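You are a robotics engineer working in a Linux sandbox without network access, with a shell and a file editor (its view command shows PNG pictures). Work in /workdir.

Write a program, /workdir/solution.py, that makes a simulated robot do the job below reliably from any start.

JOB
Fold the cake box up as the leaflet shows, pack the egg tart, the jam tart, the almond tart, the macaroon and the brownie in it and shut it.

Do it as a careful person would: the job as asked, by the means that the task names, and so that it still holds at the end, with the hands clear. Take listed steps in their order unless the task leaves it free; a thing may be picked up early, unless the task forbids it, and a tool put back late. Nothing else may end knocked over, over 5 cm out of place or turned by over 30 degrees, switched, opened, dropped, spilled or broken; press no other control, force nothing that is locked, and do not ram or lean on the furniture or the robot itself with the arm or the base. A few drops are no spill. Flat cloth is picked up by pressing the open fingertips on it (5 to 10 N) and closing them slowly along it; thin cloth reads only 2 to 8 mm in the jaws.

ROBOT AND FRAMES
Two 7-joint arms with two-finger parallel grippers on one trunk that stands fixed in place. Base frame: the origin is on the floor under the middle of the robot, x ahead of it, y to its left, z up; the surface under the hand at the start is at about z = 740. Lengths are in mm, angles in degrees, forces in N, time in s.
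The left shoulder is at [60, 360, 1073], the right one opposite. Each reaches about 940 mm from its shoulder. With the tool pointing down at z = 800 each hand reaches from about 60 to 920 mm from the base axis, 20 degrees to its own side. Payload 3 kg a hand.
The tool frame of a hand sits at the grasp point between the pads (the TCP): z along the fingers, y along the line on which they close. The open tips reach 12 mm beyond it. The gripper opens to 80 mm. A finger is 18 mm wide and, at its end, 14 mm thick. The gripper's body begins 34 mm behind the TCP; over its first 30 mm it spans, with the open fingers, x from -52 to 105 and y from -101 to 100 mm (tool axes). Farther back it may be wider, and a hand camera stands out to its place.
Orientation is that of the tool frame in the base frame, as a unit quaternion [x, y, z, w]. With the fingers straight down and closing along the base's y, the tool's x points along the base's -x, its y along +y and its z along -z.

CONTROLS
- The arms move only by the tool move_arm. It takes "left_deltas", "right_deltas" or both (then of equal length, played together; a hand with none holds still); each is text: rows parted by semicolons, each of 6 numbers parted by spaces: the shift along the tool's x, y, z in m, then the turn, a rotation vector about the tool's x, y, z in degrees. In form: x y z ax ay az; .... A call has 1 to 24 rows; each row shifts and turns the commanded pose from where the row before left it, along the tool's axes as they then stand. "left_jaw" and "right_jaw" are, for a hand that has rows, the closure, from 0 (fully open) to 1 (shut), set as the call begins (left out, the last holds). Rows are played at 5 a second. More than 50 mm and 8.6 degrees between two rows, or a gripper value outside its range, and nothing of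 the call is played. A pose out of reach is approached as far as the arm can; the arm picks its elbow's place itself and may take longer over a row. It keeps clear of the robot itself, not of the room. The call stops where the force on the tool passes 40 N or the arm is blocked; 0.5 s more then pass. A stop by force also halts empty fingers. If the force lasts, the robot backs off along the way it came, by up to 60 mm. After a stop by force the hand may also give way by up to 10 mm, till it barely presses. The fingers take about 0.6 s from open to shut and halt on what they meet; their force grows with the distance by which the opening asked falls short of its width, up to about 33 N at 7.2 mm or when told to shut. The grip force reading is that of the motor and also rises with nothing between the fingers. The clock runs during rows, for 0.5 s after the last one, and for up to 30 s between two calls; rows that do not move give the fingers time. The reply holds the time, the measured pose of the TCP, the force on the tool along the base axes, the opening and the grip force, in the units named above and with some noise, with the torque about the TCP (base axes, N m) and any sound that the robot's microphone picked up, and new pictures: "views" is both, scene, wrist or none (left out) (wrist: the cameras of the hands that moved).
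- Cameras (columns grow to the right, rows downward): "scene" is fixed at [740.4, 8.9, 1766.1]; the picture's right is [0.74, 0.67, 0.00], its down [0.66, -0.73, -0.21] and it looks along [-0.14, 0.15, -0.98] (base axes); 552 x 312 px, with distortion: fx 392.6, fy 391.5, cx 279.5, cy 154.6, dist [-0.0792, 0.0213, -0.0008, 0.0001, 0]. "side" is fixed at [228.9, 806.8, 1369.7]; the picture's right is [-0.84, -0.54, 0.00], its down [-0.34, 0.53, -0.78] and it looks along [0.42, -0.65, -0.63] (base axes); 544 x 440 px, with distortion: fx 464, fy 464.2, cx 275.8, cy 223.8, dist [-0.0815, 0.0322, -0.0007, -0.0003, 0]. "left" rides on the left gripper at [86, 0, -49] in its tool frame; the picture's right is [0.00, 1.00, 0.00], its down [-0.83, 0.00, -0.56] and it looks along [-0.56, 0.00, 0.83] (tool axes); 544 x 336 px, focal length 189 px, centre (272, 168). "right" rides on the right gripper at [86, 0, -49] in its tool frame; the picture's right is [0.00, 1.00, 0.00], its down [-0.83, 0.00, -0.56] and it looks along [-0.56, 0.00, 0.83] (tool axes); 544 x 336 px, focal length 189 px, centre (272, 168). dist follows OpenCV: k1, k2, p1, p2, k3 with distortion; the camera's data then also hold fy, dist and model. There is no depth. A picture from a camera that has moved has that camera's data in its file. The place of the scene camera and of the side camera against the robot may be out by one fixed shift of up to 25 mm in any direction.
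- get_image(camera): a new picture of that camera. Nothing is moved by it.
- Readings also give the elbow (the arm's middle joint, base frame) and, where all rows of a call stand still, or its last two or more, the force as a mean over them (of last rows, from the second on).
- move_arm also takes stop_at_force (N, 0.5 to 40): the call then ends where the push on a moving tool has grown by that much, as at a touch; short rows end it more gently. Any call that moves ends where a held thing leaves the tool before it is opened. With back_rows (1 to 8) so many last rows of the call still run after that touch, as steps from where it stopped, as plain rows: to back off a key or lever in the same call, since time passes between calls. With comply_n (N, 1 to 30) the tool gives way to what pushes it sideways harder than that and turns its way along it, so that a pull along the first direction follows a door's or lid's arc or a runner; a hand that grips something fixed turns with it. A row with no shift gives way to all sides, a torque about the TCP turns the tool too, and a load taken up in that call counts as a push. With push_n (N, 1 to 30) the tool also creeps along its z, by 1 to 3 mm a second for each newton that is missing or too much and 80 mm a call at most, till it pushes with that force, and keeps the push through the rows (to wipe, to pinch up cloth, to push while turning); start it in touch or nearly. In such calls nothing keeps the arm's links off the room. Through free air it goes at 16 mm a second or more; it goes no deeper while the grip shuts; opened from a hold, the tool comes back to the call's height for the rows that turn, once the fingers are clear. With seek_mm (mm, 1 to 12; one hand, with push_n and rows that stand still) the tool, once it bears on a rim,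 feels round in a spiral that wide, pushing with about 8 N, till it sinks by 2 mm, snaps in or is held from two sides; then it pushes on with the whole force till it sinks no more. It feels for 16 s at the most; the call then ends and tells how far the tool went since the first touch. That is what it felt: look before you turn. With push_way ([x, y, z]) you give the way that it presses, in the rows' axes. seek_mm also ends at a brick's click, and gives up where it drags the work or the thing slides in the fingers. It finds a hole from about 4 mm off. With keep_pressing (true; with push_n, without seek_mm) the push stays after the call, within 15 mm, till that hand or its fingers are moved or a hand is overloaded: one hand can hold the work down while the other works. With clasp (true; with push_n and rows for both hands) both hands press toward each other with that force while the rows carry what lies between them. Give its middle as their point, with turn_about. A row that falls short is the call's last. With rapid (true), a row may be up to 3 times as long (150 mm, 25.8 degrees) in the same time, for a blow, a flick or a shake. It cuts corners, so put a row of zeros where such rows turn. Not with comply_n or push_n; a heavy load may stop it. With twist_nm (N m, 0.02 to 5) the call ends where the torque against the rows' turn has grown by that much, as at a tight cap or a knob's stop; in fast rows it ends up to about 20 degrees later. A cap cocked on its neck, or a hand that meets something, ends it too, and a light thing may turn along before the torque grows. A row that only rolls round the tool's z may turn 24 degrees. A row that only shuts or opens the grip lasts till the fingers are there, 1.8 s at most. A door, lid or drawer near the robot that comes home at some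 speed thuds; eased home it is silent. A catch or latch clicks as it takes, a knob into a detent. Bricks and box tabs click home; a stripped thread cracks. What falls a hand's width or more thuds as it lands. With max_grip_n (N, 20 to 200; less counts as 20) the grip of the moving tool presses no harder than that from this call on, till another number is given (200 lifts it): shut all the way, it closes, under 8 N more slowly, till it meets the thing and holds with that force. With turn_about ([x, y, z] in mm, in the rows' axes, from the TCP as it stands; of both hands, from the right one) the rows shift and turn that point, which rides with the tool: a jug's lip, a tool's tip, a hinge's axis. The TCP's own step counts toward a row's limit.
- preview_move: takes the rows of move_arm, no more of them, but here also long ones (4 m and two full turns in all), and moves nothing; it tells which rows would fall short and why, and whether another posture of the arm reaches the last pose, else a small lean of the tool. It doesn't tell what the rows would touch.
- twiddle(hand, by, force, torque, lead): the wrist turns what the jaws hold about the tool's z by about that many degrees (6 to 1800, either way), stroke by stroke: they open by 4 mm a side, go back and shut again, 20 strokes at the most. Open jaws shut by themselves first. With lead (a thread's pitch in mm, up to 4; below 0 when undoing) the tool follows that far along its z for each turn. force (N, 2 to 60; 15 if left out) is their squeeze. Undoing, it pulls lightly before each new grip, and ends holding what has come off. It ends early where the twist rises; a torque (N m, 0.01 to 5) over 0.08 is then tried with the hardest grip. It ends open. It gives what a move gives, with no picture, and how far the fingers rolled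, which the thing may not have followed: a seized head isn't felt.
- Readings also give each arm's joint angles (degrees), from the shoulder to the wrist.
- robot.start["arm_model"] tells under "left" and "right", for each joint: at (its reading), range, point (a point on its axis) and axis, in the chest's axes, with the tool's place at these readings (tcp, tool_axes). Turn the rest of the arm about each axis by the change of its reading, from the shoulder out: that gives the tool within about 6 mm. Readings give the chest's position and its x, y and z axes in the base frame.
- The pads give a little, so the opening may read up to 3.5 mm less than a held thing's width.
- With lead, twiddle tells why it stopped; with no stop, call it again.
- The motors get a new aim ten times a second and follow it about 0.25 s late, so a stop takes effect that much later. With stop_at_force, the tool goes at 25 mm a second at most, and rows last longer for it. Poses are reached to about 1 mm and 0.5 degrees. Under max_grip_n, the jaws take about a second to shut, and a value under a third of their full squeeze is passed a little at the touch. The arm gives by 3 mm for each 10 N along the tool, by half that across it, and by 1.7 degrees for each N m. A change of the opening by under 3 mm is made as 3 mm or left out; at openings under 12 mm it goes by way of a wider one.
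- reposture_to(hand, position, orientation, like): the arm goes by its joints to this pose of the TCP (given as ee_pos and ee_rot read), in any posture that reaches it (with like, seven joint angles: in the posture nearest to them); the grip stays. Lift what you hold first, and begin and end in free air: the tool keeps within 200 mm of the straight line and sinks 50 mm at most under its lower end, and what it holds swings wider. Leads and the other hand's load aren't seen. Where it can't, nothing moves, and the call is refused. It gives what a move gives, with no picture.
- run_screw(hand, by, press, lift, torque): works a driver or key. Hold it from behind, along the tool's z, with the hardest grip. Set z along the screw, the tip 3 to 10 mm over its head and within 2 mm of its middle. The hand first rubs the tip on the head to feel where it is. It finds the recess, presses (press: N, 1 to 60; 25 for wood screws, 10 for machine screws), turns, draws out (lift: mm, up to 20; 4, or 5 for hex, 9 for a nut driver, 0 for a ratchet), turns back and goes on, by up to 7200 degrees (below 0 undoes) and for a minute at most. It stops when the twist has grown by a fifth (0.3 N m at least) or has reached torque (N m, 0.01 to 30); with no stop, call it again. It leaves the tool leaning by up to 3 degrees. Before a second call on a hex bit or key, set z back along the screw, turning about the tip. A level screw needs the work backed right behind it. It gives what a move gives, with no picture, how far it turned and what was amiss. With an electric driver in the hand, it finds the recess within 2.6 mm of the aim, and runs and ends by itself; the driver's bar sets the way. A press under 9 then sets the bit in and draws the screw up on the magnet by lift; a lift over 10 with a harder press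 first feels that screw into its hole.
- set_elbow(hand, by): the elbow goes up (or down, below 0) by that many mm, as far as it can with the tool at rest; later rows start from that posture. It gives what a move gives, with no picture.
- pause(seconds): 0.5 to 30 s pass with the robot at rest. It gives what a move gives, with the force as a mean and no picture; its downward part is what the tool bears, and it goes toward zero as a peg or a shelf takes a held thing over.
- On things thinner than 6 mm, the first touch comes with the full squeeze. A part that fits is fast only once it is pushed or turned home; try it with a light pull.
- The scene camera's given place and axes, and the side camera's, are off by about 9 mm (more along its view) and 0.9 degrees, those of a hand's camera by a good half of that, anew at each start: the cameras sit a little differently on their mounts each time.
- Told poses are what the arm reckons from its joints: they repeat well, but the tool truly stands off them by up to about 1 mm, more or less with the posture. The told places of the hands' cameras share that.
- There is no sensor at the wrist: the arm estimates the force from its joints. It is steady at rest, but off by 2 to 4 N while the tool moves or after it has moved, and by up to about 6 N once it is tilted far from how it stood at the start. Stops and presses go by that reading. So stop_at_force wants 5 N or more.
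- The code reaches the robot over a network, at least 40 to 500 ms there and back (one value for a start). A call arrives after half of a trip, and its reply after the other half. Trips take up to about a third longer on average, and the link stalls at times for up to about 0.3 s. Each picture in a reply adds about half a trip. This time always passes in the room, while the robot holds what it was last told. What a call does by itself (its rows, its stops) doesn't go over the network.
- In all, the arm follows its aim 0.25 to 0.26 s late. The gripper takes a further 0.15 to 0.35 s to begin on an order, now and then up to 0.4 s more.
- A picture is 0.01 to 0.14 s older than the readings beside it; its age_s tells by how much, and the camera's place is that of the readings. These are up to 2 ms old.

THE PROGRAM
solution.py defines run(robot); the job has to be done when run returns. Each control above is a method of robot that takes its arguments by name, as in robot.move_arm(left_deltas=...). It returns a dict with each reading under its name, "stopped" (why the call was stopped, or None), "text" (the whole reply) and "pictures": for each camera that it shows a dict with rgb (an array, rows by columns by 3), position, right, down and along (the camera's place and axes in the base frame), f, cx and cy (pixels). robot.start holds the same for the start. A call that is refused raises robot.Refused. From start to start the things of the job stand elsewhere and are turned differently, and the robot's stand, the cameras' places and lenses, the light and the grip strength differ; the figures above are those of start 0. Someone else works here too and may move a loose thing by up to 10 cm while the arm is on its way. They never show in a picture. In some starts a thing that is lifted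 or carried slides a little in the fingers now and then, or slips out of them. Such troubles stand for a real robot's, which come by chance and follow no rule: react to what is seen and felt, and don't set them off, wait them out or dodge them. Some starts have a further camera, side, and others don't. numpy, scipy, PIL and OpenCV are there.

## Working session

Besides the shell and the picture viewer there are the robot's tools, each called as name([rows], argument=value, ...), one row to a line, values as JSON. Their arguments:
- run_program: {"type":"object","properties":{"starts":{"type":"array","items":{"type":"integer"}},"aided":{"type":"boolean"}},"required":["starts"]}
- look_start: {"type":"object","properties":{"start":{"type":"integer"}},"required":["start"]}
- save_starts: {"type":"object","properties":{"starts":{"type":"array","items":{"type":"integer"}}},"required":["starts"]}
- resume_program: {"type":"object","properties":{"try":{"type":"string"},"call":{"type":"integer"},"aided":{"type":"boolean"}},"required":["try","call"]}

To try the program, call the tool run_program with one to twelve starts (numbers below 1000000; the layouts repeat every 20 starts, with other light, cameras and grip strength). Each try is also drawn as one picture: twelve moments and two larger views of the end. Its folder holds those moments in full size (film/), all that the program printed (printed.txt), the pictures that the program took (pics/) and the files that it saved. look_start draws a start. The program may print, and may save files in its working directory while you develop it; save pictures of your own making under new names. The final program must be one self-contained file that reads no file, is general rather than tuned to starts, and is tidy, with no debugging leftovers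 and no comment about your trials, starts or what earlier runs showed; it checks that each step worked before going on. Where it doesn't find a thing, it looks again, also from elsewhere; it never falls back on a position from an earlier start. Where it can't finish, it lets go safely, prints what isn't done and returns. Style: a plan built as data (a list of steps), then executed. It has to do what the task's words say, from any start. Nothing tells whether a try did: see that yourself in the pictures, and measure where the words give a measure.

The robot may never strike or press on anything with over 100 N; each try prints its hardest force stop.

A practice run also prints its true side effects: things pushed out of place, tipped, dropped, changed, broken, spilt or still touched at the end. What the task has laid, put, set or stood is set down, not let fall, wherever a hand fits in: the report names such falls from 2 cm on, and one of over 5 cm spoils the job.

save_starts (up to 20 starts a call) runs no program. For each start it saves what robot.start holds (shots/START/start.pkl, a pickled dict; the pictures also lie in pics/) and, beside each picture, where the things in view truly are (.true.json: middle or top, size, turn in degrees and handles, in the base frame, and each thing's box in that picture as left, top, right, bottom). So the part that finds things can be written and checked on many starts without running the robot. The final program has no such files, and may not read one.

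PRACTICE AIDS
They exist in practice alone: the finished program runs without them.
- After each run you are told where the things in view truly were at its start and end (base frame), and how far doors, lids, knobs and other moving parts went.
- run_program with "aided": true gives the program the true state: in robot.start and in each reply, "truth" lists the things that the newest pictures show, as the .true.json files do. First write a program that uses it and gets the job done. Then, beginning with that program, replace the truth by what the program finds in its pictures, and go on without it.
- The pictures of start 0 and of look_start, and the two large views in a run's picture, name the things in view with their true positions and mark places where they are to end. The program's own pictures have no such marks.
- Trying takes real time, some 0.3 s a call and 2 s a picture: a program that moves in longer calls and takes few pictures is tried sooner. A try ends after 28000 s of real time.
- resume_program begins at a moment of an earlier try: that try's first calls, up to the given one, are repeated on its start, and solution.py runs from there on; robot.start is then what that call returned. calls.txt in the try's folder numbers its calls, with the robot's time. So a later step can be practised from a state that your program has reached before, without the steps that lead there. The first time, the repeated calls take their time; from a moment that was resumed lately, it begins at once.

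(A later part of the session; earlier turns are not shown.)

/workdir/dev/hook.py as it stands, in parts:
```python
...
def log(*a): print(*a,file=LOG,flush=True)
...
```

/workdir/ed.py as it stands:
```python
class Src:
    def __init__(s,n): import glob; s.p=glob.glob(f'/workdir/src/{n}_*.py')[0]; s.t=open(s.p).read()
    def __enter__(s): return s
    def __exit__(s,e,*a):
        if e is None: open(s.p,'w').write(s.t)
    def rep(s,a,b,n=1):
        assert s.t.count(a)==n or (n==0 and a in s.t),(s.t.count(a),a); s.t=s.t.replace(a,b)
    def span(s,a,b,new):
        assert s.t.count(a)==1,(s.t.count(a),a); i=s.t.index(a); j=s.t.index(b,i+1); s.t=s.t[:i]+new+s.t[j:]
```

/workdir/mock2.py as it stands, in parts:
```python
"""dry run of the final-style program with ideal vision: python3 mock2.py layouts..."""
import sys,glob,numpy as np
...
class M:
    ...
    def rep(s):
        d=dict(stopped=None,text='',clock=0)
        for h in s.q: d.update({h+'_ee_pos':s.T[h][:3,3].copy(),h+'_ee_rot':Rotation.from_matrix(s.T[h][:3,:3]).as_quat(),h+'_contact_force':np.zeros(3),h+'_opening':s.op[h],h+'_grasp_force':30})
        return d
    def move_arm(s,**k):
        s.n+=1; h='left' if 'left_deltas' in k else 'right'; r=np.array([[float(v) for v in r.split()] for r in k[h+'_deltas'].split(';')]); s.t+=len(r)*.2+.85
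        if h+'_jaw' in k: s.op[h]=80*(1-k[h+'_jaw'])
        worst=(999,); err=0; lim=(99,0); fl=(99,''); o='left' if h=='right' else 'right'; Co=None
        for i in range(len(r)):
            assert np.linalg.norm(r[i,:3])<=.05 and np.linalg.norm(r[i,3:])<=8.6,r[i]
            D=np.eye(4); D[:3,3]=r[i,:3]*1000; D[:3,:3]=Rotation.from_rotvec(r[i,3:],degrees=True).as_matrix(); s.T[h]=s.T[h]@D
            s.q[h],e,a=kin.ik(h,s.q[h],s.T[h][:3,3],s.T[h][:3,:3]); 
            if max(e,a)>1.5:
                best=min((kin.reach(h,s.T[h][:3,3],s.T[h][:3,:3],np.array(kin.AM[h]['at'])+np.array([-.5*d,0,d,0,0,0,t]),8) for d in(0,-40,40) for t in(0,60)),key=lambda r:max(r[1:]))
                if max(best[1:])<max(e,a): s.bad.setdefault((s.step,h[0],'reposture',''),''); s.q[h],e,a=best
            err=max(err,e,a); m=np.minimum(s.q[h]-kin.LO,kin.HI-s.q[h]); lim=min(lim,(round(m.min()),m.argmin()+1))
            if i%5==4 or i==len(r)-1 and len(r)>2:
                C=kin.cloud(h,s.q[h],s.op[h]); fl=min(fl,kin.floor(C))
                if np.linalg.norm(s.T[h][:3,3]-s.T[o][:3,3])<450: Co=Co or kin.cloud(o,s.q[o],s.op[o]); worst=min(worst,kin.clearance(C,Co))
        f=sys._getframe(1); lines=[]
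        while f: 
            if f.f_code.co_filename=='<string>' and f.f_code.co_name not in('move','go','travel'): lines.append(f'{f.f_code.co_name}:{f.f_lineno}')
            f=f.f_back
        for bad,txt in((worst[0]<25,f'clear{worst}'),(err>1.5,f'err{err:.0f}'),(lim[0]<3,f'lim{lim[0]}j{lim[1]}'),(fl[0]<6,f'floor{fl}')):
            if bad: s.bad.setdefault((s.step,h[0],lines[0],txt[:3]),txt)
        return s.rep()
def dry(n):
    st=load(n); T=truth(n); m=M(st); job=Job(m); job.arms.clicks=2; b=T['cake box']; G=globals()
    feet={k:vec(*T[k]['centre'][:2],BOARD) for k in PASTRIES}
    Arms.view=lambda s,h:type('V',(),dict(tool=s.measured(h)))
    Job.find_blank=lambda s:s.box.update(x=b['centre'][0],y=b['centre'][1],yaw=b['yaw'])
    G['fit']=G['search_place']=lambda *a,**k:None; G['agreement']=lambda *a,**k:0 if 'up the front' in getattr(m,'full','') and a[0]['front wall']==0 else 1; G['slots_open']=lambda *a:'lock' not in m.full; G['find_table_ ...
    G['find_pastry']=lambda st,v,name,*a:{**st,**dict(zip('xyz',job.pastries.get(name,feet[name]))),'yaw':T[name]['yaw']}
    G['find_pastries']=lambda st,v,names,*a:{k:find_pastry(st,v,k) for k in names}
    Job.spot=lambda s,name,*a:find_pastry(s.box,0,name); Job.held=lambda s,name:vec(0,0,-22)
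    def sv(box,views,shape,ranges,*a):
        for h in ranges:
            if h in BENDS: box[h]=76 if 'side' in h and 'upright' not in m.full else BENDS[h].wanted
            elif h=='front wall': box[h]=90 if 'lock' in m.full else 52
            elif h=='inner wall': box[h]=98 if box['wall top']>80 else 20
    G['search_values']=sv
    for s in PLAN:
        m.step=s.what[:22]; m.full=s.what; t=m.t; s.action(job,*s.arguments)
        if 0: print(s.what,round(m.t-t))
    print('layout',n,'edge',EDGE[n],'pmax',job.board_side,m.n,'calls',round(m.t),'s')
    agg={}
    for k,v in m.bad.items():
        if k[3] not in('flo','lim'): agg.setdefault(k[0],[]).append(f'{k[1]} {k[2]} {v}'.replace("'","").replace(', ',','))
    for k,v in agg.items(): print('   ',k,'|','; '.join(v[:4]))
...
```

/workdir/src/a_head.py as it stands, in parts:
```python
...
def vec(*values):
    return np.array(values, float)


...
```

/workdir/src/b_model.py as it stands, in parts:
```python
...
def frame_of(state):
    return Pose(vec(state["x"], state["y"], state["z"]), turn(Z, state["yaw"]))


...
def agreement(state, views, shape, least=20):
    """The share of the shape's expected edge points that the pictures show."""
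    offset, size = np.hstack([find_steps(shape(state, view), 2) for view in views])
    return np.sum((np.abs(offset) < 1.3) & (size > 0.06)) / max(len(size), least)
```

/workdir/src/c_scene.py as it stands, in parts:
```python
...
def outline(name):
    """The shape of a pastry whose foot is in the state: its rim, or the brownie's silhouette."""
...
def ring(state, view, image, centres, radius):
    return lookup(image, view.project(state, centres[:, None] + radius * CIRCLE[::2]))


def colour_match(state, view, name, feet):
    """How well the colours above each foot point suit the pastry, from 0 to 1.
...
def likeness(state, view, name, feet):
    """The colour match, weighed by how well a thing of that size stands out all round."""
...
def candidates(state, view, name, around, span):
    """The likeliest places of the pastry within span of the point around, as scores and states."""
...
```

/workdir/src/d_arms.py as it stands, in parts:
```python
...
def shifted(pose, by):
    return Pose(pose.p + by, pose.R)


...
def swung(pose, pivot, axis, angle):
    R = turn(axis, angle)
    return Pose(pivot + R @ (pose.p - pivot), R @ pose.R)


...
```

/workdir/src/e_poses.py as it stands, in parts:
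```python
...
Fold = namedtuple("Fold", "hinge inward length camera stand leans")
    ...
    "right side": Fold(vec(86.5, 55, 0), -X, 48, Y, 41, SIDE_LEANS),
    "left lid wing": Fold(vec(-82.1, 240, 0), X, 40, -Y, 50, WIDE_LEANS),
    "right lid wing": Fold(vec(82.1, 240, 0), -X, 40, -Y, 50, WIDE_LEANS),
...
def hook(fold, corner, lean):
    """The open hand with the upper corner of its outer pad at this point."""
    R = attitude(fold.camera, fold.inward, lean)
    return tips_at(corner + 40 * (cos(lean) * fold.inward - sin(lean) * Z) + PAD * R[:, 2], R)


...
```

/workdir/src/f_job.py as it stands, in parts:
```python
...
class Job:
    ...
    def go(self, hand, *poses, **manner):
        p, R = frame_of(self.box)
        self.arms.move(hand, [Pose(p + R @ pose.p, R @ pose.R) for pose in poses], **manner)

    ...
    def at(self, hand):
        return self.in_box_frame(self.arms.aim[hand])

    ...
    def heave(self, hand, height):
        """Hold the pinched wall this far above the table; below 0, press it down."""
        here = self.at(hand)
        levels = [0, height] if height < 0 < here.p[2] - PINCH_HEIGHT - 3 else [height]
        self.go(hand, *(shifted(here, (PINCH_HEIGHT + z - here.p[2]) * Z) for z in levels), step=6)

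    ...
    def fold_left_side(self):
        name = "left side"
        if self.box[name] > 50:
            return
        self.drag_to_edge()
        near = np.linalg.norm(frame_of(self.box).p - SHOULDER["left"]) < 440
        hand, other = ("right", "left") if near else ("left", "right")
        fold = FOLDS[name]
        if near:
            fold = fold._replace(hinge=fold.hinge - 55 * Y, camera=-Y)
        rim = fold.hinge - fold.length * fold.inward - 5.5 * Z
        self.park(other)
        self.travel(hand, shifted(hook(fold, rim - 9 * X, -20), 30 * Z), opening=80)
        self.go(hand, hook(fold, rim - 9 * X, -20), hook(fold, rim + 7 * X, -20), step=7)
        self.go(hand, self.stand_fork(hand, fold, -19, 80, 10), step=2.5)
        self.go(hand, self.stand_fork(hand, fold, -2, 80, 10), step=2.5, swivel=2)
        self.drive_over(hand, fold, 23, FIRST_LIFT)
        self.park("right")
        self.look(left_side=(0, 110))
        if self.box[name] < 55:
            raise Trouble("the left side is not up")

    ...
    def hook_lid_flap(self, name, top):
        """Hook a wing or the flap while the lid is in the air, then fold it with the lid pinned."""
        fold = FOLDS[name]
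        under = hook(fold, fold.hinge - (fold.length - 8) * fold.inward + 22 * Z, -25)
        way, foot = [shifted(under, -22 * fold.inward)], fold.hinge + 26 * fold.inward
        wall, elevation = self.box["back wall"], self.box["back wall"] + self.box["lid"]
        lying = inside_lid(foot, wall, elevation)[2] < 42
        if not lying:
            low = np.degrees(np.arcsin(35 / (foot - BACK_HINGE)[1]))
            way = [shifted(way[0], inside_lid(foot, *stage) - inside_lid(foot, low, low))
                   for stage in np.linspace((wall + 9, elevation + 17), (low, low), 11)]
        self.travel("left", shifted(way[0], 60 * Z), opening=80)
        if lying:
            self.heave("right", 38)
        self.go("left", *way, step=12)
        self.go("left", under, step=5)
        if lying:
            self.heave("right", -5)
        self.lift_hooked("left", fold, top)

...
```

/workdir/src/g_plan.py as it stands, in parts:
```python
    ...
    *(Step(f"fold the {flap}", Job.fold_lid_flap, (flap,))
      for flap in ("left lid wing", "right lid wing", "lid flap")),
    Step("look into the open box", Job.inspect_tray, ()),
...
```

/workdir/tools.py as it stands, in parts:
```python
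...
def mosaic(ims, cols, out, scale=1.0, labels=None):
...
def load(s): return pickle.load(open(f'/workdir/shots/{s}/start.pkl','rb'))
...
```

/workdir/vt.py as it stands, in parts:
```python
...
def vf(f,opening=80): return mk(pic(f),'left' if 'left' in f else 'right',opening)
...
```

```bash
cd /workdir && python3 - <<'E'
from ed import Src
with Src('f') as s:
    s.rep('''        under = hook(fold, fold.hinge - (fold.length - 8) * fold.inward + 22 * Z, -25)
''','''        rim = fold.hinge - fold.length * fold.inward
        roll = 11 if name == "left lid wing" else 0  # the wrist cannot lean far toward the robot
        under = hook(fold, rim + 8 * fold.inward + 22 * Z, roll - 25)
''')
    s.rep('''        if lying:
            self.heave("right", 38)
        self.go("left", *way, step=12)
        self.go("left", under, step=5)
        if lying:
            self.heave("right", -5)
''','''        held = self.at("right")
        if lying:
            self.heave("right", 0)
            grip = self.at("right")
            self.go("right", shifted(swung(grip, rim, Y, roll), 40 * Z), step=6, swivel=2)
        self.go("left", *way, step=12)
        self.go("left", under, step=5)
        if lying:
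            self.go("right", grip, held, step=6, swivel=2)
''')
with Src('e') as s:
    s.rep('Fold(vec(-82.1, 240, 0), X, 40, -Y, 50','Fold(vec(-82.1, 240, 0), X, 40, Y, 50')
with Src('g') as s:
    s.rep('("left lid wing", "right lid wing", "lid flap")','("right lid wing", "left lid wing", "lid flap")')
t=open('mock2.py').read()
t=t.replace("not in('flo','lim')","not in('flo',)").replace("(lim[0]<3,","(lim[0]<5,")
open('mock2.py','w').write(t)
E
nproc; (for n in 10 11 12 2 3 5 7 1 13 19; do python3 mock2.py $n > tmp/m$n.txt 2>&1 & done; wait; for n in 10 11 12 2 3 5 7 1 13 19; do tail -8 tmp/m$n.txt | cut -c1-200; done)
```

```text
2
layout 10 edge 494 pmax -188.0 417 calls 834 s
layout 11 edge 494 pmax 12.0 418 calls 832 s
layout 12 edge 341 pmax -14.0 419 calls 836 s
    fold up the left side | l park:720 lim3j4
    fold up the right side | l picture:774 lim3j4; l drive_over:890 lim2j6; l reposture 
    slide the blank back o | l park:720 lim1j4
    fold up the front wall | r raise_front:1074 clear(15,l5,l6)
    fold the left lid wing | l hook_lid_flap:1177 lim2j4
layout 2 edge 341 pmax -38.0 419 calls 833 s
    fold up the right side | l picture:774 lim1j4; l fold_right_side:990 lim3j4; l drive_over:890 lim3j6; l reposture 
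    slide the blank back o | l park:720 lim1j4
    fold up the front wall | r raise_front:1074 clear(18,l5,l6)
    fold the left lid wing | l hook_lid_flap:1177 lim3j4
layout 3 edge 391 pmax -88.0 417 calls 830 s
    find the blank, the ta | l picture:774 lim4j7
    fold up the right side | l drive_over:890 lim3j6; l reposture 
layout 5 edge 391 pmax 12.0 419 calls 835 s
    fold up the right side | l drive_over:890 lim4j6; l reposture 
    fold up the front wall | r raise_front:1074 clear(24,l5,l6)
layout 7 edge 494 pmax -78.0 418 calls 835 s
    fold up the front wall | r raise_front:1074 clear(22,l5,l6)
layout 1 edge 441 pmax -26.0 418 calls 833 s
    fold up the left side | l fold_left_side:965 lim1j6; l fold_left_side:966 lim4j6
    fold up the right side | l drive_over:890 lim3j6; l drive_over:895 lim4j6
    fold up the front wall | r raise_front:1074 clear(19,l5,l6)
layout 13 edge 341 pmax -76.0 418 calls 837 s
    fold up the right side | l picture:774 lim0j4; l fold_right_side:990 lim3j4; l drive_over:890 lim2j6; l reposture 
    slide the blank back o | l park:720 lim2j4
    fold up the front wall | r raise_front:1074 clear(21,l5,l6)
    fold the left lid wing | l hook_lid_flap:1177 lim4j4
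layout 19 edge 391 pmax -186.0 417 calls 837 s
    fold in the left front | r bend:1046 clear(24,l5,l6)
```

```bash
cd /workdir && ./build from=053_start10:11 exp=w7
```

```text
resume 053_start10 call 243
```

resume_program(try="053_start10", call=243, aided=true)

```text
start 10: the program ran to its end; ended at 1022 s after 279 calls; force stops 0; side effects: none; picture: runs/059_start10/film.png
truly, at the start (base frame, mm): cake box middle [660.0, 58.0, 741.0], turned 0.0 degrees; egg tart middle [615.0, -188.0, 761.0], turned -90.0 degrees; cake box inside top [660.0, 60.0, 743.0], turned 0.0 degrees; jam tart middle [615.0, -272.0, 761.0], turned -86.0 degrees; almond tart middle [700.0, -188.0, 761.0], turned -82.0 degrees; macaroon middle [700.0, -272.0, 762.0], turned -78.0 degrees; brownie middle [785.0, -230.0, 761.0], turned -74.0 degrees; brown pastry board middle [700.0, -230.0, 745.0], turned -90.0 degrees; cake box back wall middle [661.0, 174.0, 741.0], turned to -0.0 degrees (shut 90.0, open 0.0); cake box left back ear middle [551.0, 175.0, 741.0], turned to 0.0 degrees (shut 90.0, open 0.0); cake box lid middle [662.0, 285.0, 741.0], turned to 0.0 degrees (shut 90.0, open 0.0); cake box right back ear middle [772.0, 173.0, 741.0], turned to 0.0 degrees (shut 90.0, open 0.0); cake box left lid wing middle [561.0, 289.0, 741.0], turned to 0.0 degrees (shut 90.0, open 0.0); red napkin middle [668.0, -627.0, 768.0], its own corners [[647.0, -597.0, 741.0], [666.0, -751.0, 741.0], [764.0, -563.0, 767.0], [682.0, -478.0, 749.0]], 21% lying open; cake box left side middle [550.0, 59.0, 741.0], turned to 0.0 degrees (shut 90.0, open 0.0); cake box right lid wing middle [763.0, 287.0, 741.0], turned to 0.0 degrees (shut 90.0, open 0.0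)
truly, at the end (base frame, mm): cake box middle [597.0, 113.0, 741.0], turned 4.0 degrees; cake box inside top [597.0, 115.0, 743.0], turned 4.0 degrees; brownie middle [634.0, 70.0, 754.0], turned -26.0 degrees; cake box wall top middle [603.0, 25.0, 790.0], turned to 81.8 degrees (shut 90.0, open 0.0); cake box back wall middle [591.0, 206.0, 766.0], turned to 87.4 degrees (shut 90.0, open 0.0); cake box front wall middle [604.0, 22.0, 766.0], turned to 89.5 degrees (shut 90.0, open 0.0); cake box inner wall middle [603.0, 29.0, 767.0], turned to 97.3 degrees (shut 90.0, open 0.0); cake box lid flap middle [603.0, 33.0, 769.0], turned to 86.8 degrees (shut 90.0, open 0.0); cake box left front ear middle [546.0, 21.0, 766.0], turned to 89.6 degrees (shut 90.0, open 0.0); cake box right back ear middle [651.0, 205.0, 766.0], turned to 89.6 degrees (shut 90.0, open 0.0); cake box left back ear middle [532.0, 197.0, 766.0], turned to 89.4 degrees (shut 90.0, open 0.0); brown pastry board middle [700.0, -230.0, 745.0], turned -90.0 degrees; cake box lid middle [597.0, 120.0, 789.0], turned to 92.8 degrees (shut 90.0, open 0.0); cake box right lid wing middle [678.0, 123.0, 770.0], turned to 91.4 degrees (shut 90.0, open 0.0); cake box left lid wing middle [516.0, 112.0, 770.0], turned to 91.3 degrees (shut 90.0, open 0.0); cake box left side middle [511.0, 107.0, 766.0], turned to 89.9 degrees (shut 90.0, open 0.0)
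truly, parts that move: cake box back wall turns from 90 (shut) to 0 (open) degrees: -0 at the start, -1.8 to 87.4 on the way, 87.4 at the end; cake box left back ear turns from 90 (shut) to 0 (open) degrees: 0 at the start, 0 to 90.6 on the way, 89.4 at the end; cake box lid turns from 90 (shut) to 0 (open) degrees: 0 at the start, -4.7 to 92.8 on the way, 92.8 at the end; cake box right back ear turns from 90 (shut) to 0 (open) degrees: 0 at the start, 0 to 89.6 on the way, 89.6 at the end; cake box left lid wing turns from 90 (shut) to 0 (open) degrees: 0 at the start, 0 to 160.3 on the way, 91.3 at the end; cake box left side turns from 90 (shut) to 0 (open) degrees: 0 at the start, 0 to 91.6 on the way, 89.9 at the end; cake box right lid wing turns from 90 (shut) to 0 (open) degrees: 0 at the start, 0 to 160 on the way, 91.4 at the end; cake box inner wall turns from 90 (shut) to 0 (open) degrees: 14.3 at the start, 14.3 to 107.8 on the way, 97.3 at the end
Could not shut the lid: the lid is not shut
FAILED at step 22 call 522
```

```bash
cd /workdir
./lg 059_start10 13 170 | grep -v drive_over | grep -E "STEP|LOOK|tru |SPOT|HELD|STOP|hook_lid|heard" | cut -c1-170 | head -80
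```

```text
STEP 13 call 286 t633 fold the right lid wing
 287 t638 l hook_lid_flap:1177<bend:1193 n14 p[97.6 193.8 165.7] F[0.7 -0.6 -1.4] o80/0 
 288 t642 l hook_lid_flap:1183<bend:1193<fold_lid_flap:1198 n15 p[98.3 239.1 33.8] F[-1.8 -0.1 3.1] o80/0 
 289 t643 l hook_lid_flap:1184<bend:1193<fold_lid_flap:1198 n5 p[76.5 238.8 33.6] F[2.4 0.3 1.2] o80/0 
 290 t645 l lift_hooked:900<hook_lid_flap:1187<bend:1193 n5 p[74.3 239.5 24.2] F[-0.2 1.8 -0.1] o80/0 
 291 t648 l lift_hooked:902<hook_lid_flap:1187<bend:1193 n10 p[72.9 240.1 13.6] F[0.9 2.5 15.5] o80/0 
LOOK est [596.3, 111.9] 1.2 FW=86 IW=98 LB=92 LF=90 LS=91 RB=89 RF=88 RW=93 RS=90 WT=82 agree 0.79 cpu 0.3
 tru [596.0, 112.0, 741.0] 1.0 FW=90 IW=97 LB=91 LF=90 LW=1 LS=90 WT=82
STEP 14 call 319 t689 fold the left lid wing
 320 t694 l hook_lid_flap:1177<bend:1193 n14 p[-96.7 238.8 85.4] F[0. 0. -0.5] o80/0 
 321 t695 r heave:740<hook_lid_flap:1180<bend:1193 n1 p[-87.9 -26.6 43.2] F[0.6 0.5 -1.4] o3/44 
 322 t697 r hook_lid_flap:1182<bend:1193<fold_lid_flap:1198 n6 p[-80.3 -26.3 75.6] F[0.3 3.4 -1.6] o3/44 
 323 t699 l hook_lid_flap:1183<bend:1193<fold_lid_flap:1198 n5 p[-96.4 238.8 26.9] F[-1.1 0.5 3.1] o80/0 
 324 t700 l hook_lid_flap:1184<bend:1193<fold_lid_flap:1198 n5 p[-73.8 238.9 25.8] F[1.1 -2. 0.5] o80/0 
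 325 t703 r hook_lid_flap:1186<bend:1193<fold_lid_flap:1198 n7 p[-87.2 -25.4 42.4] F[-2.8 -1.5 10. ] o3/43 
 326 t704 l lift_hooked:900<hook_lid_flap:1187<bend:1193 n2 p[-73.3 239.2 23.4] F[-0.1 0.4 0. ] o80/0 
 327 t707 l lift_hooked:902<hook_lid_flap:1187<bend:1193 n9 p[-73.2 240. 12.4] F[-1.8 3.6 13.7] o80/0 
LOOK est [596.8, 111.0] 1.0 BW=1 FW=86 IW=98 LB=93 LF=90 LW=92 LS=92 RB=88 RF=88 RW=94 RS=90 WT=82 agree 0.76 cpu 0.4
 tru [597.0, 111.0, 741.0] 1.0 FW=90 IW=97 LB=90 LF=90 LW=92 LS=90 WT=82
STEP 15 call 355 t748 fold the lid flap
 356 t751 l hook_lid_flap:1177<bend:1193 n5 p[20.3 327.8 94.3] F[1.7 -1.3 -1.8] o80/0 
 357 t752 r heave:740<hook_lid_flap:1180<bend:1193 n1 p[-87.1 -25.2 43.2] F[0.1 0.9 -0.3] o3/44 
 358 t754 r hook_lid_flap:1182<bend:1193<fold_lid_flap:1198 n7 p[-87.9 -25.5 83.2] F[-0.7 0.9 0.1] o3/44 
 359 t756 l hook_lid_flap:1183<bend:1193<fold_lid_flap:1198 n5 p[20.8 327.3 34.1] F[0.7 -1.3 0.9] o80/0 
 360 t758 l hook_lid_flap:1184<bend:1193<fold_lid_flap:1198 n5 p[20.6 304.3 34. ] F[1.5 -0.3 -0.8] o80/0 
 361 t761 r hook_lid_flap:1186<bend:1193<fold_lid_flap:1198 n8 p[-87.6 -24.7 42. ] F[-1.9 0.1 10.7] o3/44 
 362 t763 l lift_hooked:900<hook_lid_flap:1187<bend:1193 n5 p[20.1 302.6 24.7] F[1.3 -0. -1.1] o80/0 
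 363 t765 l lift_hooked:902<hook_lid_flap:1187<bend:1193 n10 p[19.9 302.1 13.7] F[-1.5 0.8 14.9] o80/0 
LOOK est [596.6, 110.7] 1.1 FW=86 IW=98 LB=92 LF=90 LW=92 LS=92 FL=67 RB=88 RF=88 RW=92 RS=90 WT=82 agree 0.83 cpu 0.4
 tru [596.0, 111.0, 742.0] 1.0 FW=90 IW=97 LB=90 LF=90 LW=92 LS=90 FL=68 RF=90 WT=82
STEP 16 call 385 t796 look into the open box
LOOK est [597.1, 111.9] 1.5 BW=-1 FW=89 IW=98 LB=92 LF=90 LW=91 LS=90 LID=1 FL=67 RB=89 RF=88 RW=92 RS=91 WT=82 agree 0.76 cpu 0.3
 tru [596.0, 111.0, 741.0] 1.0 FW=90 IW=97 LF=90 LW=92 LS=90 LID=-1 RF=90 RW=92 WT=82
STEP 17 call 391 t808 pack the egg tart
SPOT egg tart [616. -187.9 750. -0. ] tru [615.0, -188.0, 761.0] -90.0 0
SPOT egg tart [615.7 -187.8 750. -0. ] tru [615.0, -188.0, 761.0] -90.0 0
 398 t820 r pick:1284<pack:1290 n4 p[10.9 -299.1 30.6] F[0.7 0.8 -1.5] o42/12 STOP stopped in row 3 (right hand): the held thing left the tool; the commanded pose 
HELD egg tart [1.1 0.7 -20.7] tru [-0.2 -0.1 -10.2] 0
HELD egg tart [-0.8 0.2 -20.4] tru [0.2 0.4 -10.4] 0
SPOT egg tart [554.9 116.5 743. 0. ] tru [553.0, 116.0, 754.0] -79.0 0
STEP 18 call 408 t835 pack the jam tart
SPOT jam tart [615.7 -272. 750. -0. ] tru [615.0, -272.0, 761.0] -86.0 0
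SPOT jam tart None tru [615.0, -272.0, 761.0] -86.0 0
SPOT jam tart [616. -272. 750. -0.] tru [615.0, -272.0, 761.0] -86.0 0
 417 t850 r pick:1284<pack:1290 n4 p[8.9 -384.5 31.6] F[1. 2.4 1.2] o48/2 STOP stopped in row 2 (right hand): the held thing left the tool; the commanded pose 
HELD jam tart [-0.3 -0.8 -21.9] tru [-0.9 -0.8 -10.5] 0
HELD jam tart [0.2 -1.4 -21.2] tru [-0.3 -1.2 -10.5] 0
SPOT jam tart [636.5 126.6 743. 0. ] tru [635.0, 127.0, 754.0] -81.0 0
STEP 19 call 427 t865 pack the almond tart
SPOT almond tart [700.6 -187.9 750. -0. ] tru [700.0, -188.0, 761.0] -82.0 0
SPOT almond tart [700.6 -187.1 750. -0. ] tru [700.0, -188.0, 761.0] -82.0 0
 434 t878 r pick:1284<pack:1290 n4 p[95.7 -301.4 31.8] F[-1.9 0.5 -0.8] o47/3 STOP stopped in row 2 (right hand): the held thing left the tool; the commanded pose 
HELD almond tart [2.4 -0.5 -21.8] tru [0.7 -0.8 -10.9] 0
HELD almond tart [-1.7 -2.3 -23.7] tru [0. 0.2 -11.3] 0
SPOT almond tart [589.6 163. 743. -0. ] tru [590.0, 164.0, 754.0] -83.0 0
STEP 20 call 444 t894 pack the macaroon
SPOT macaroon [700.7 -271.6 750. -0. ] tru [700.0, -272.0, 762.0] -78.0 0
SPOT macaroon [701. -271.6 750. -0. ] tru [700.0, -272.0, 762.0] -78.0 0
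 451 t907 r pick:1284<pack:1290 n4 p[93.2 -386.8 31.4] F[-0.2 0. 0. ] o43/1 STOP stopped in row 3 (right hand): the held thing left the tool; the commanded pose 
HELD macaroon [2.2 0.8 -21.4] tru [0.4 -0.1 -8.8] 0
HELD macaroon [1. -0.2 -20. ] tru [1. 0. -8.7] 0
SPOT macaroon [571.7 63. 743. 0. ] tru [571.0, 63.0, 755.0] -79.0 0
STEP 21 call 461 t922 pack the brownie
SPOT brownie [786.7 -230.5 750. 16.9] tru [785.0, -230.0, 761.0] -74.0 0
SPOT brownie [786.2 -229.4 750. 15.7] tru [785.0, -230.0, 761.0] -74.0 0
HELD brownie [0.5 0.1 -21.9] tru [-0.9 -0.9 -10.9] 0
HELD brownie [0.9 -0.4 -21.7] tru [-0.3 -0.9 -10.4] 0
SPOT brownie [630.5 68.2 743. 61.9] tru [630.0, 68.0, 754.0] -29.0 0
STEP 22 call 477 t947 shut the lid
LOOK est [598.0, 114.3] 4.0 BW=86 FW=87 IW=98 LB=92 LF=90 LW=91 LS=91 LID=82 FL=67 RB=89 RF=88 RW=92 RS=91 WT=82 agree 0.71 cpu 0.4
 tru [597.0, 113.0, 741.0] 4.0 FW=90 IW=97 LB=89 LF=90 LW=91 LS=90 LID=93 FL=87 WT=82
```

```bash
cd /workdir && ./lg 059_start10 22 200 | head -60
```

```text
STEP 22 call 477 t947 shut the lid
 478 t950 r pinch:731<prop_lid:1311 n6 p[-86.4 -31.3 85.1] F[0.5 1.5 -0.3] o54/0 
 479 t952 r pinch:732<prop_lid:1311<shut:1322 n4 p[-86.4 -25.4 40.5] F[2.8 2.3 1.7] o54/0 
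 480 t954 r pinch:734<prop_lid:1311<shut:1322 n4 p[-86.4 -25.5 40.8] F[2.5 1.7 1.3] o3/44 
 481 t960 l prop_lid:1313<shut:1322 n24 p[-25.9 344.1 123.7] F[2.7 -1.3 -1.7] o0/34 
 482 t962 l prop_lid:1313<shut:1322 n5 p[-30.6 357.1 67. ] F[2.4 -1.7 -1.2] o0/34 
 483 t964 r prop_lid:1314<shut:1322 n6 p[-86. -33.8 52.3] F[0.7 1.1 0.1] o3/44 
[598.0, 110.0, 758.0] 1.0 tilt10 FW=90 IW=97 LB=90 LF=90 LW=92 LS=90 LID=-2 FL=68 WT=82
 485 t966 l prop_lid:1315<shut:1322 n7 p[-30.9 301. 46. ] F[1.9 -0.8 -1.5] o0/34 
[598.0, 110.0, 758.0] 1.0 tilt10 FW=90 IW=97 LB=90 LF=90 LW=92 LS=90 LID=-2 FL=68 WT=82
 487 t969 r prop_lid:1316<shut:1322 n6 p[-85.8 -25.2 40.8] F[-0.8 0.1 0.9] o3/44 
[598.0, 112.0, 742.0] 1.0 FW=90 IW=97 LB=90 LF=90 LW=92 LS=90 FL=68 WT=82
 489 t971 r unpinch:751<prop_lid:1317<shut:1322 n1 p[-85.9 -24.9 40.8] F[0.5 0.5 0.8] o40/0 
 490 t972 r unpinch:752<prop_lid:1317<shut:1322 n3 p[-86.8 -33.5 100.5] F[0.5 2.3 -0.6] o40/0 
 491 t974 r shut:1324 n7 p[-20.2 -88.1 74.1] F[0.5 -0.1 0.4] o60/0 
[598.0, 112.0, 741.0] 1.0 FW=90 IW=97 LF=90 LW=92 LS=90 FL=68 RF=90 WT=82
 493 t977 r shut:1325 n5 p[-20.3 -88.4 66.8] F[0.3 3.2 13.9] o60/1 
[598.0, 112.0, 741.0] 1.0 FW=90 IW=97 LF=90 LW=92 LS=90 FL=68 RF=90 WT=82
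 495 t983 l shut:1326 n24 p[-30.7 150. 184.7] F[4.2 -0. -1.3] o0/34 
[598.0, 112.0, 742.0] 1.0 FW=90 IW=97 LF=90 LW=92 LS=90 LID=8 FL=68 RF=90 WT=82
 497 t987 l shut:1326 n13 p[-31.3 35.8 145.4] F[3. -0.1 -0.9] o0/34 
[598.0, 112.0, 741.0] 1.0 FW=90 IW=97 LF=90 LW=92 LS=90 LID=37 FL=68 RF=90 WT=82
 499 t989 r shut:1328 n3 p[-19.2 -88.3 70.9] F[0.9 2. 0.6] o60/0 
[598.0, 112.0, 741.0] 1.0 FW=90 IW=97 LF=90 LW=92 LS=90 LID=37 FL=68 RF=90 WT=82
 501 t991 r shut:1333 n3 p[19.9 -184.3 76. ] F[0.7 1.1 0.6] o0/34 
[598.0, 111.0, 741.0] 2.0 FW=90 IW=97 LF=90 LW=92 LID=36 FL=68 RF=90 RW=92 WT=82
 503 t994 l shut:1334 n9 p[-31.6 -4.3 96.8] F[1.1 2.1 0.1] o0/34 
[598.0, 108.0, 741.0] 2.0 FW=90 IW=97 LF=90 LW=92 LS=90 LID=71 FL=68 RF=90 WT=82
 505 t996 r shut:1335 n2 p[20. -126.4 83.2] F[0.7 1.3 -0.5] o0/34 
[598.0, 108.0, 741.0] 2.0 FW=90 IW=97 LF=90 LW=92 LS=90 LID=71 FL=68 RF=90 WT=82
 507 t999 r shut:1336 n10 p[20.1 -88.8 73.4] F[0.2 -0.9 0.3] o0/34 
[598.0, 108.0, 741.0] 2.0 FW=90 IW=97 LF=90 LW=92 LS=90 LID=76 FL=108 RF=90 WT=82
 509 t1002 l shut:1337 n5 p[-32.3 -7.3 87.2] F[0.8 0.8 -0.6] o0/34 
[597.0, 112.0, 741.0] 4.0 FW=90 IW=97 LF=90 LW=92 LS=90 LID=82 FL=102 RF=90 WT=82
 511 t1004 r shut:1338 n4 p[20.9 -103.9 71.8] F[1.1 1.3 1.6] o0/34 
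[597.0, 113.0, 741.0] 4.0 FW=89 IW=97 LF=90 LW=92 LS=90 LID=82 FL=91 RF=90 WT=82
 513 t1006 r shut:1339 n3 p[19.1 -183.9 95.8] F[-0.5 0.2 -1.2] o0/34 
[597.0, 113.0, 741.0] 4.0 FW=89 IW=97 LB=89 LF=90 LW=92 LS=90 LID=82 FL=91 WT=82
 515 t1009 l shut:1340 n10 p[-32.1 -10.6 65.5] F[2.2 -1. 1.4] o0/34 
[597.0, 113.0, 741.0] 4.0 FW=90 IW=97 LB=89 LF=90 LW=91 LS=90 LID=93 FL=87 WT=82
 517 t1011 l shut:1341 n5 p[-32. -10.3 115.2] F[1.1 -0.3 -2.1] o0/34 
[597.0, 113.0, 741.0] 4.0 FW=90 IW=97 LF=90 LW=91 LS=90 LID=93 FL=87 RF=90 WT=82
 519 t1013 r park:720<shut:1342 n4 p[-0.3 -235.6 189.4] F[1.6 0.8 0.8] o0/34 
 520 t1017 l picture:774<look_for:788 n16 p[-46.4 -0.5 166.7] F[1.5 -0.7 -0.4] o0/34 
 521 t1017 pic left picture:775<look_for:788<look:781
LOOK est [598.0, 114.3] 4.0 BW=86 FW=87 IW=98 LB=92 LF=90 LW=91 LS=91 LID=82 FL=67 RB=89 RF=88 RW=92 RS=91 WT=82 agree 0.71 cpu 0.4
 tru [597.0, 113.0, 741.0] 4.0 FW=90 IW=97 LB=89 LF=90 LW=91 LS=90 LID=93 FL=87 WT=82
 522 t1022 l park:720<shut:1345 n13 p[0.2 235.3 189.5] F[-0.6 -1. 0.6] o0/34 
```

View /workdir/runs/059_start10/film.png

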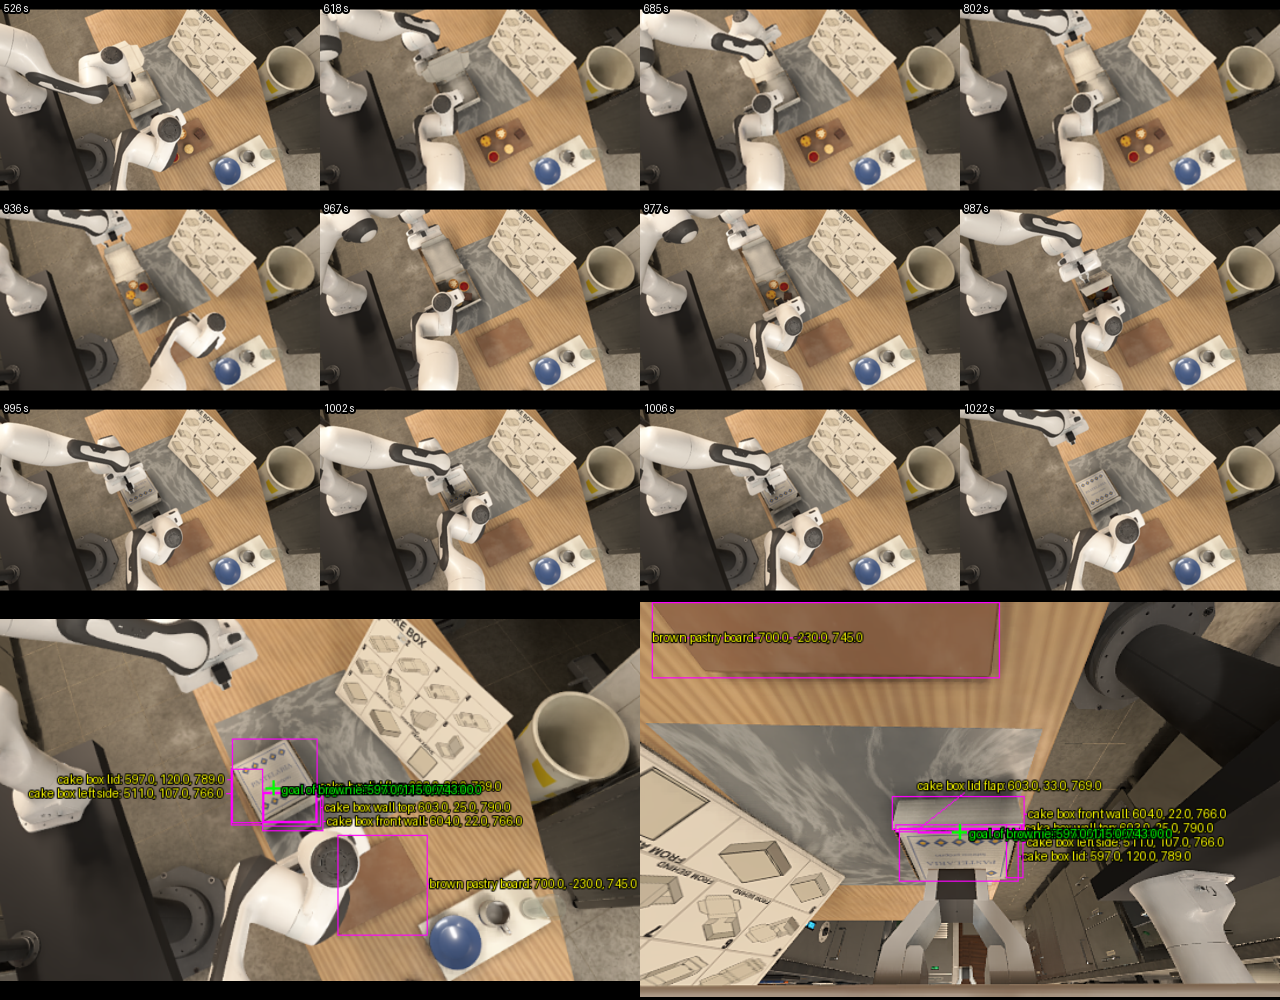

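```bash
cd /workdir && grep -B2 "SPOT jam tart None" runs/059_start10/log.txt | cut -c1-120; ls runs/059_start10/pics | grep png | tr '\n' ' '; cat tools.py | head -40; cat vt.py | head -40
```

```text
  412 t842 r pick:1273<pack:1290 n1 p[   8.5 -384.5   73.7] F[ 0.   1.3 -0.2] o68/0 q[-25  32  32 123 -31  33  10] 
  413 t842 pic right pick:1274<pack:1290
SPOT jam tart None tru [615.0, -272.0, 761.0] -86.0 0
288_left.png 315_left.png 334_left.png 369_left.png 406_left.png 437_left.png 444_right.png 446_right.png 449_right.png 454_right.png 457_right.png 461_right.png 463_right.png 466_right.png 469_right.png 474_right.png 477_right.png 481_right.png 483_right.png 486_right.png 491_right.png 494_right.png 499_right.png 501_right.png 504_right.png 509_right.png 512_right.png 516_right.png 518_right.png 521_right.png 525_right.png 529_right.png 533_right.png 540_scene.png 542_scene.png 544_scene.png 548_scene.png 550_scene.png 552_scene.png 554_scene.png 556_scene.png 558_scene.png 560_scene.png 562_scene.png 564_scene.png 566_scene.png 568_scene.png 570_scene.png 572_scene.png 574_scene.png 577_left.png import numpy as np, cv2, pickle, json, glob, sys
def mosaic(ims, cols, out, scale=1.0, labels=None):
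    ims=[cv2.resize(i,None,fx=scale,fy=scale,interpolation=cv2.INTER_CUBIC if scale>1 else cv2.INTER_AREA) for i in ims]
    h=max(i.shape[0] for i in ims); w=max(i.shape[1] for i in ims)
    rows=(len(ims)+cols-1)//cols
    M=np.zeros((rows*h,cols*w,3),np.uint8)
    for k,i in enumerate(ims):
        r,c=divmod(k,cols); M[r*h:r*h+i.shape[0],c*w:c*w+i.shape[1]]=i
        if labels: cv2.putText(M,str(labels[k]),(c*w+4,r*h+16),0,0.55,(0,255,0),2)
    cv2.imwrite(out,M)
def load(s): return pickle.load(open(f'/workdir/shots/{s}/start.pkl','rb'))
def truth(s):
    T={}
    for f in glob.glob(f'/workdir/shots/{s}/pics/*.true.json'):
        for t in json.load(open(f))['things']: T[t['name']]=t
    return T
def ray(p,u,v):
    K=np.array([[p['f'],0,p['cx']],[0,p.get('fy',p['f']),p['cy']],[0,0,1.]])
    d=np.array(p.get('dist',np.zeros(5)),float)
    n=cv2.undistortPoints(np.array([[[u,v]]],float),K,d)[0,0]
    r=np.array(p['right'])*n[0]+np.array(p['down'])*n[1]+np.array(p['along'])
    return np.array(p['position'],float),r/np.linalg.norm(r)
def onz(p,u,v,z):
    o,r=ray(p,u,v); return o+r*(z-o[2])/r[2]
def tri(rays):
    A=sum(np.eye(3)-np.outer(r,r) for o,r in rays); b=sum((np.eye(3)-np.outer(r,r))@o for o,r in rays)
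    return np.linalg.solve(A,b)
def proj(p,X):
    X=np.atleast_2d(X)-np.array(p['position'])
    z=X@np.array(p['along']); x=X@np.array(p['right'])/z; y=X@np.array(p['down'])/z
    if 'dist' in p:
        k1,k2,p1,p2,k3=p['dist']; r2=x*x+y*y; s=1+k1*r2+k2*r2**2+k3*r2**3
        x,y=x*s+2*p1*x*y+p2*(r2+2*x*x), y*s+p1*(r2+2*y*y)+2*p2*x*y
    return np.stack([x*p['f']+p['cx'],y*p.get('fy',p['f'])+p['cy']],-1)
def pic(path):
    p=json.load(open(path.replace('.png','.json'))); p['bgr']=cv2.imread(path); p['rgb']=p['bgr'][:,:,::-1]; return p
def rect(p,c,yaw,xr,yr,z,sc):
    xs=np.arange(xr[0],xr[1],1/sc); ys=np.arange(yr[1],yr[0],-1/sc)
    X,Y=np.meshgrid(xs,ys); a=np.radians(yaw)
    W=np.stack([c[0]+X*np.cos(a)-Y*np.sin(a),c[1]+X*np.sin(a)+Y*np.cos(a),X*0+z],-1).reshape(-1,3)
"""offline vision helpers"""
import glob,json,time
exec(''.join(open(f).read() for f in sorted(glob.glob('/workdir/src/[abc]_*.py'))))
from tools import pic,load,truth,mosaic
np.set_printoptions(precision=2,suppress=True,linewidth=200)
CM=np.array([[0,1,0],[-.8271,0,-.562],[-.562,0,.8271]]).T
def mk(p,hand,opening=80):
    Rc=np.array([p[k] for k in('right','down','along')]).T; R=Rc@CM.T
    return View(hand,p,Pose(np.array(p['position'])-R@(86,0,-49),R),opening)
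def vf(f,opening=80): return mk(pic(f),'left' if 'left' in f else 'right',opening)
def new(x,y,yaw): return dict(x=x,y=y,yaw=yaw,z=TABLE,**{k:0. for k in HINGES+MOUNT['left']+MOUNT['right']})
def draw(st,v,sc=2,shape=None,im=None):
    if im is None: im=cv2.resize(v.rgb[:,:,::-1].astype(np.uint8),None,fx=sc,fy=sc,interpolation=cv2.INTER_CUBIC)
    e=(shape or card(PANELS))(st,v); o,s=find_steps(e,2)
    for p,g in zip(e.pixels,(abs(o)<1.3)&(s>.06)): cv2.circle(im,tuple(int(a) for a in ((p+.5)*sc-.5)*16),16,(0,200,0) if g else (255,0,255),-1,cv2.LINE_AA,4)
    return im
def mfree(h): return dict(zip(MOUNT[h],[8,8,8,1,1,1]))
```

```bash
cd /workdir && python3 - <<'E'
from vt import *
import pickle
d='runs/059_start10/'
S=pickle.load(open(d+'states.pkl','rb')); box=pickle.loads(S[18][1])['box']
v=vf(d+'pics/466_right.png',68)
ar=vec(615.7,-272,750)
for sc,p in candidates(box,v,'jam tart',ar,45): print(sc,frame_of(p).p,agreement(p,[v],outline('jam tart')),colour_match(p,v,'jam tart',frame_of(p).p[None]))
f=ar[None]; print(likeness(box,v,'jam tart',f),colour_match(box,v,'jam tart',f))
logs=np.log(v.rgb+10)
for sh in(.15,.35): print(np.median(ring(box,v,logs[...,:1]-logs[...,1:],f+21*Z,sh*55),axis=1))
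for sh in(.45,.6): print(ring(box,v,v.golden,f+21*Z,sh*55).round())
mosaic([cv2.imread(d+'pics/'+n+'.png') for n in('466_right','533_right','577_left')],3,'tmp/a.png',0.9)
E
```

```text
0.15766643232881974 [ 614.95 -272.4   749.85] 0.7222222222222222 [0.87]
[0.37] [0.88]
[[1.14 1.22]]
[[1.24 1.31]]
[[ 95. 102. 107. 106. 106. 100. 123. 151. 158. 160. 161. 172. 161. 148. 134.  99.  92.  90.]]
[[90. 93. 95. 99. 97. 82. 77. 74. 69. 63. 63. 67. 74. 85. 89. 91. 98. 94.]]
```

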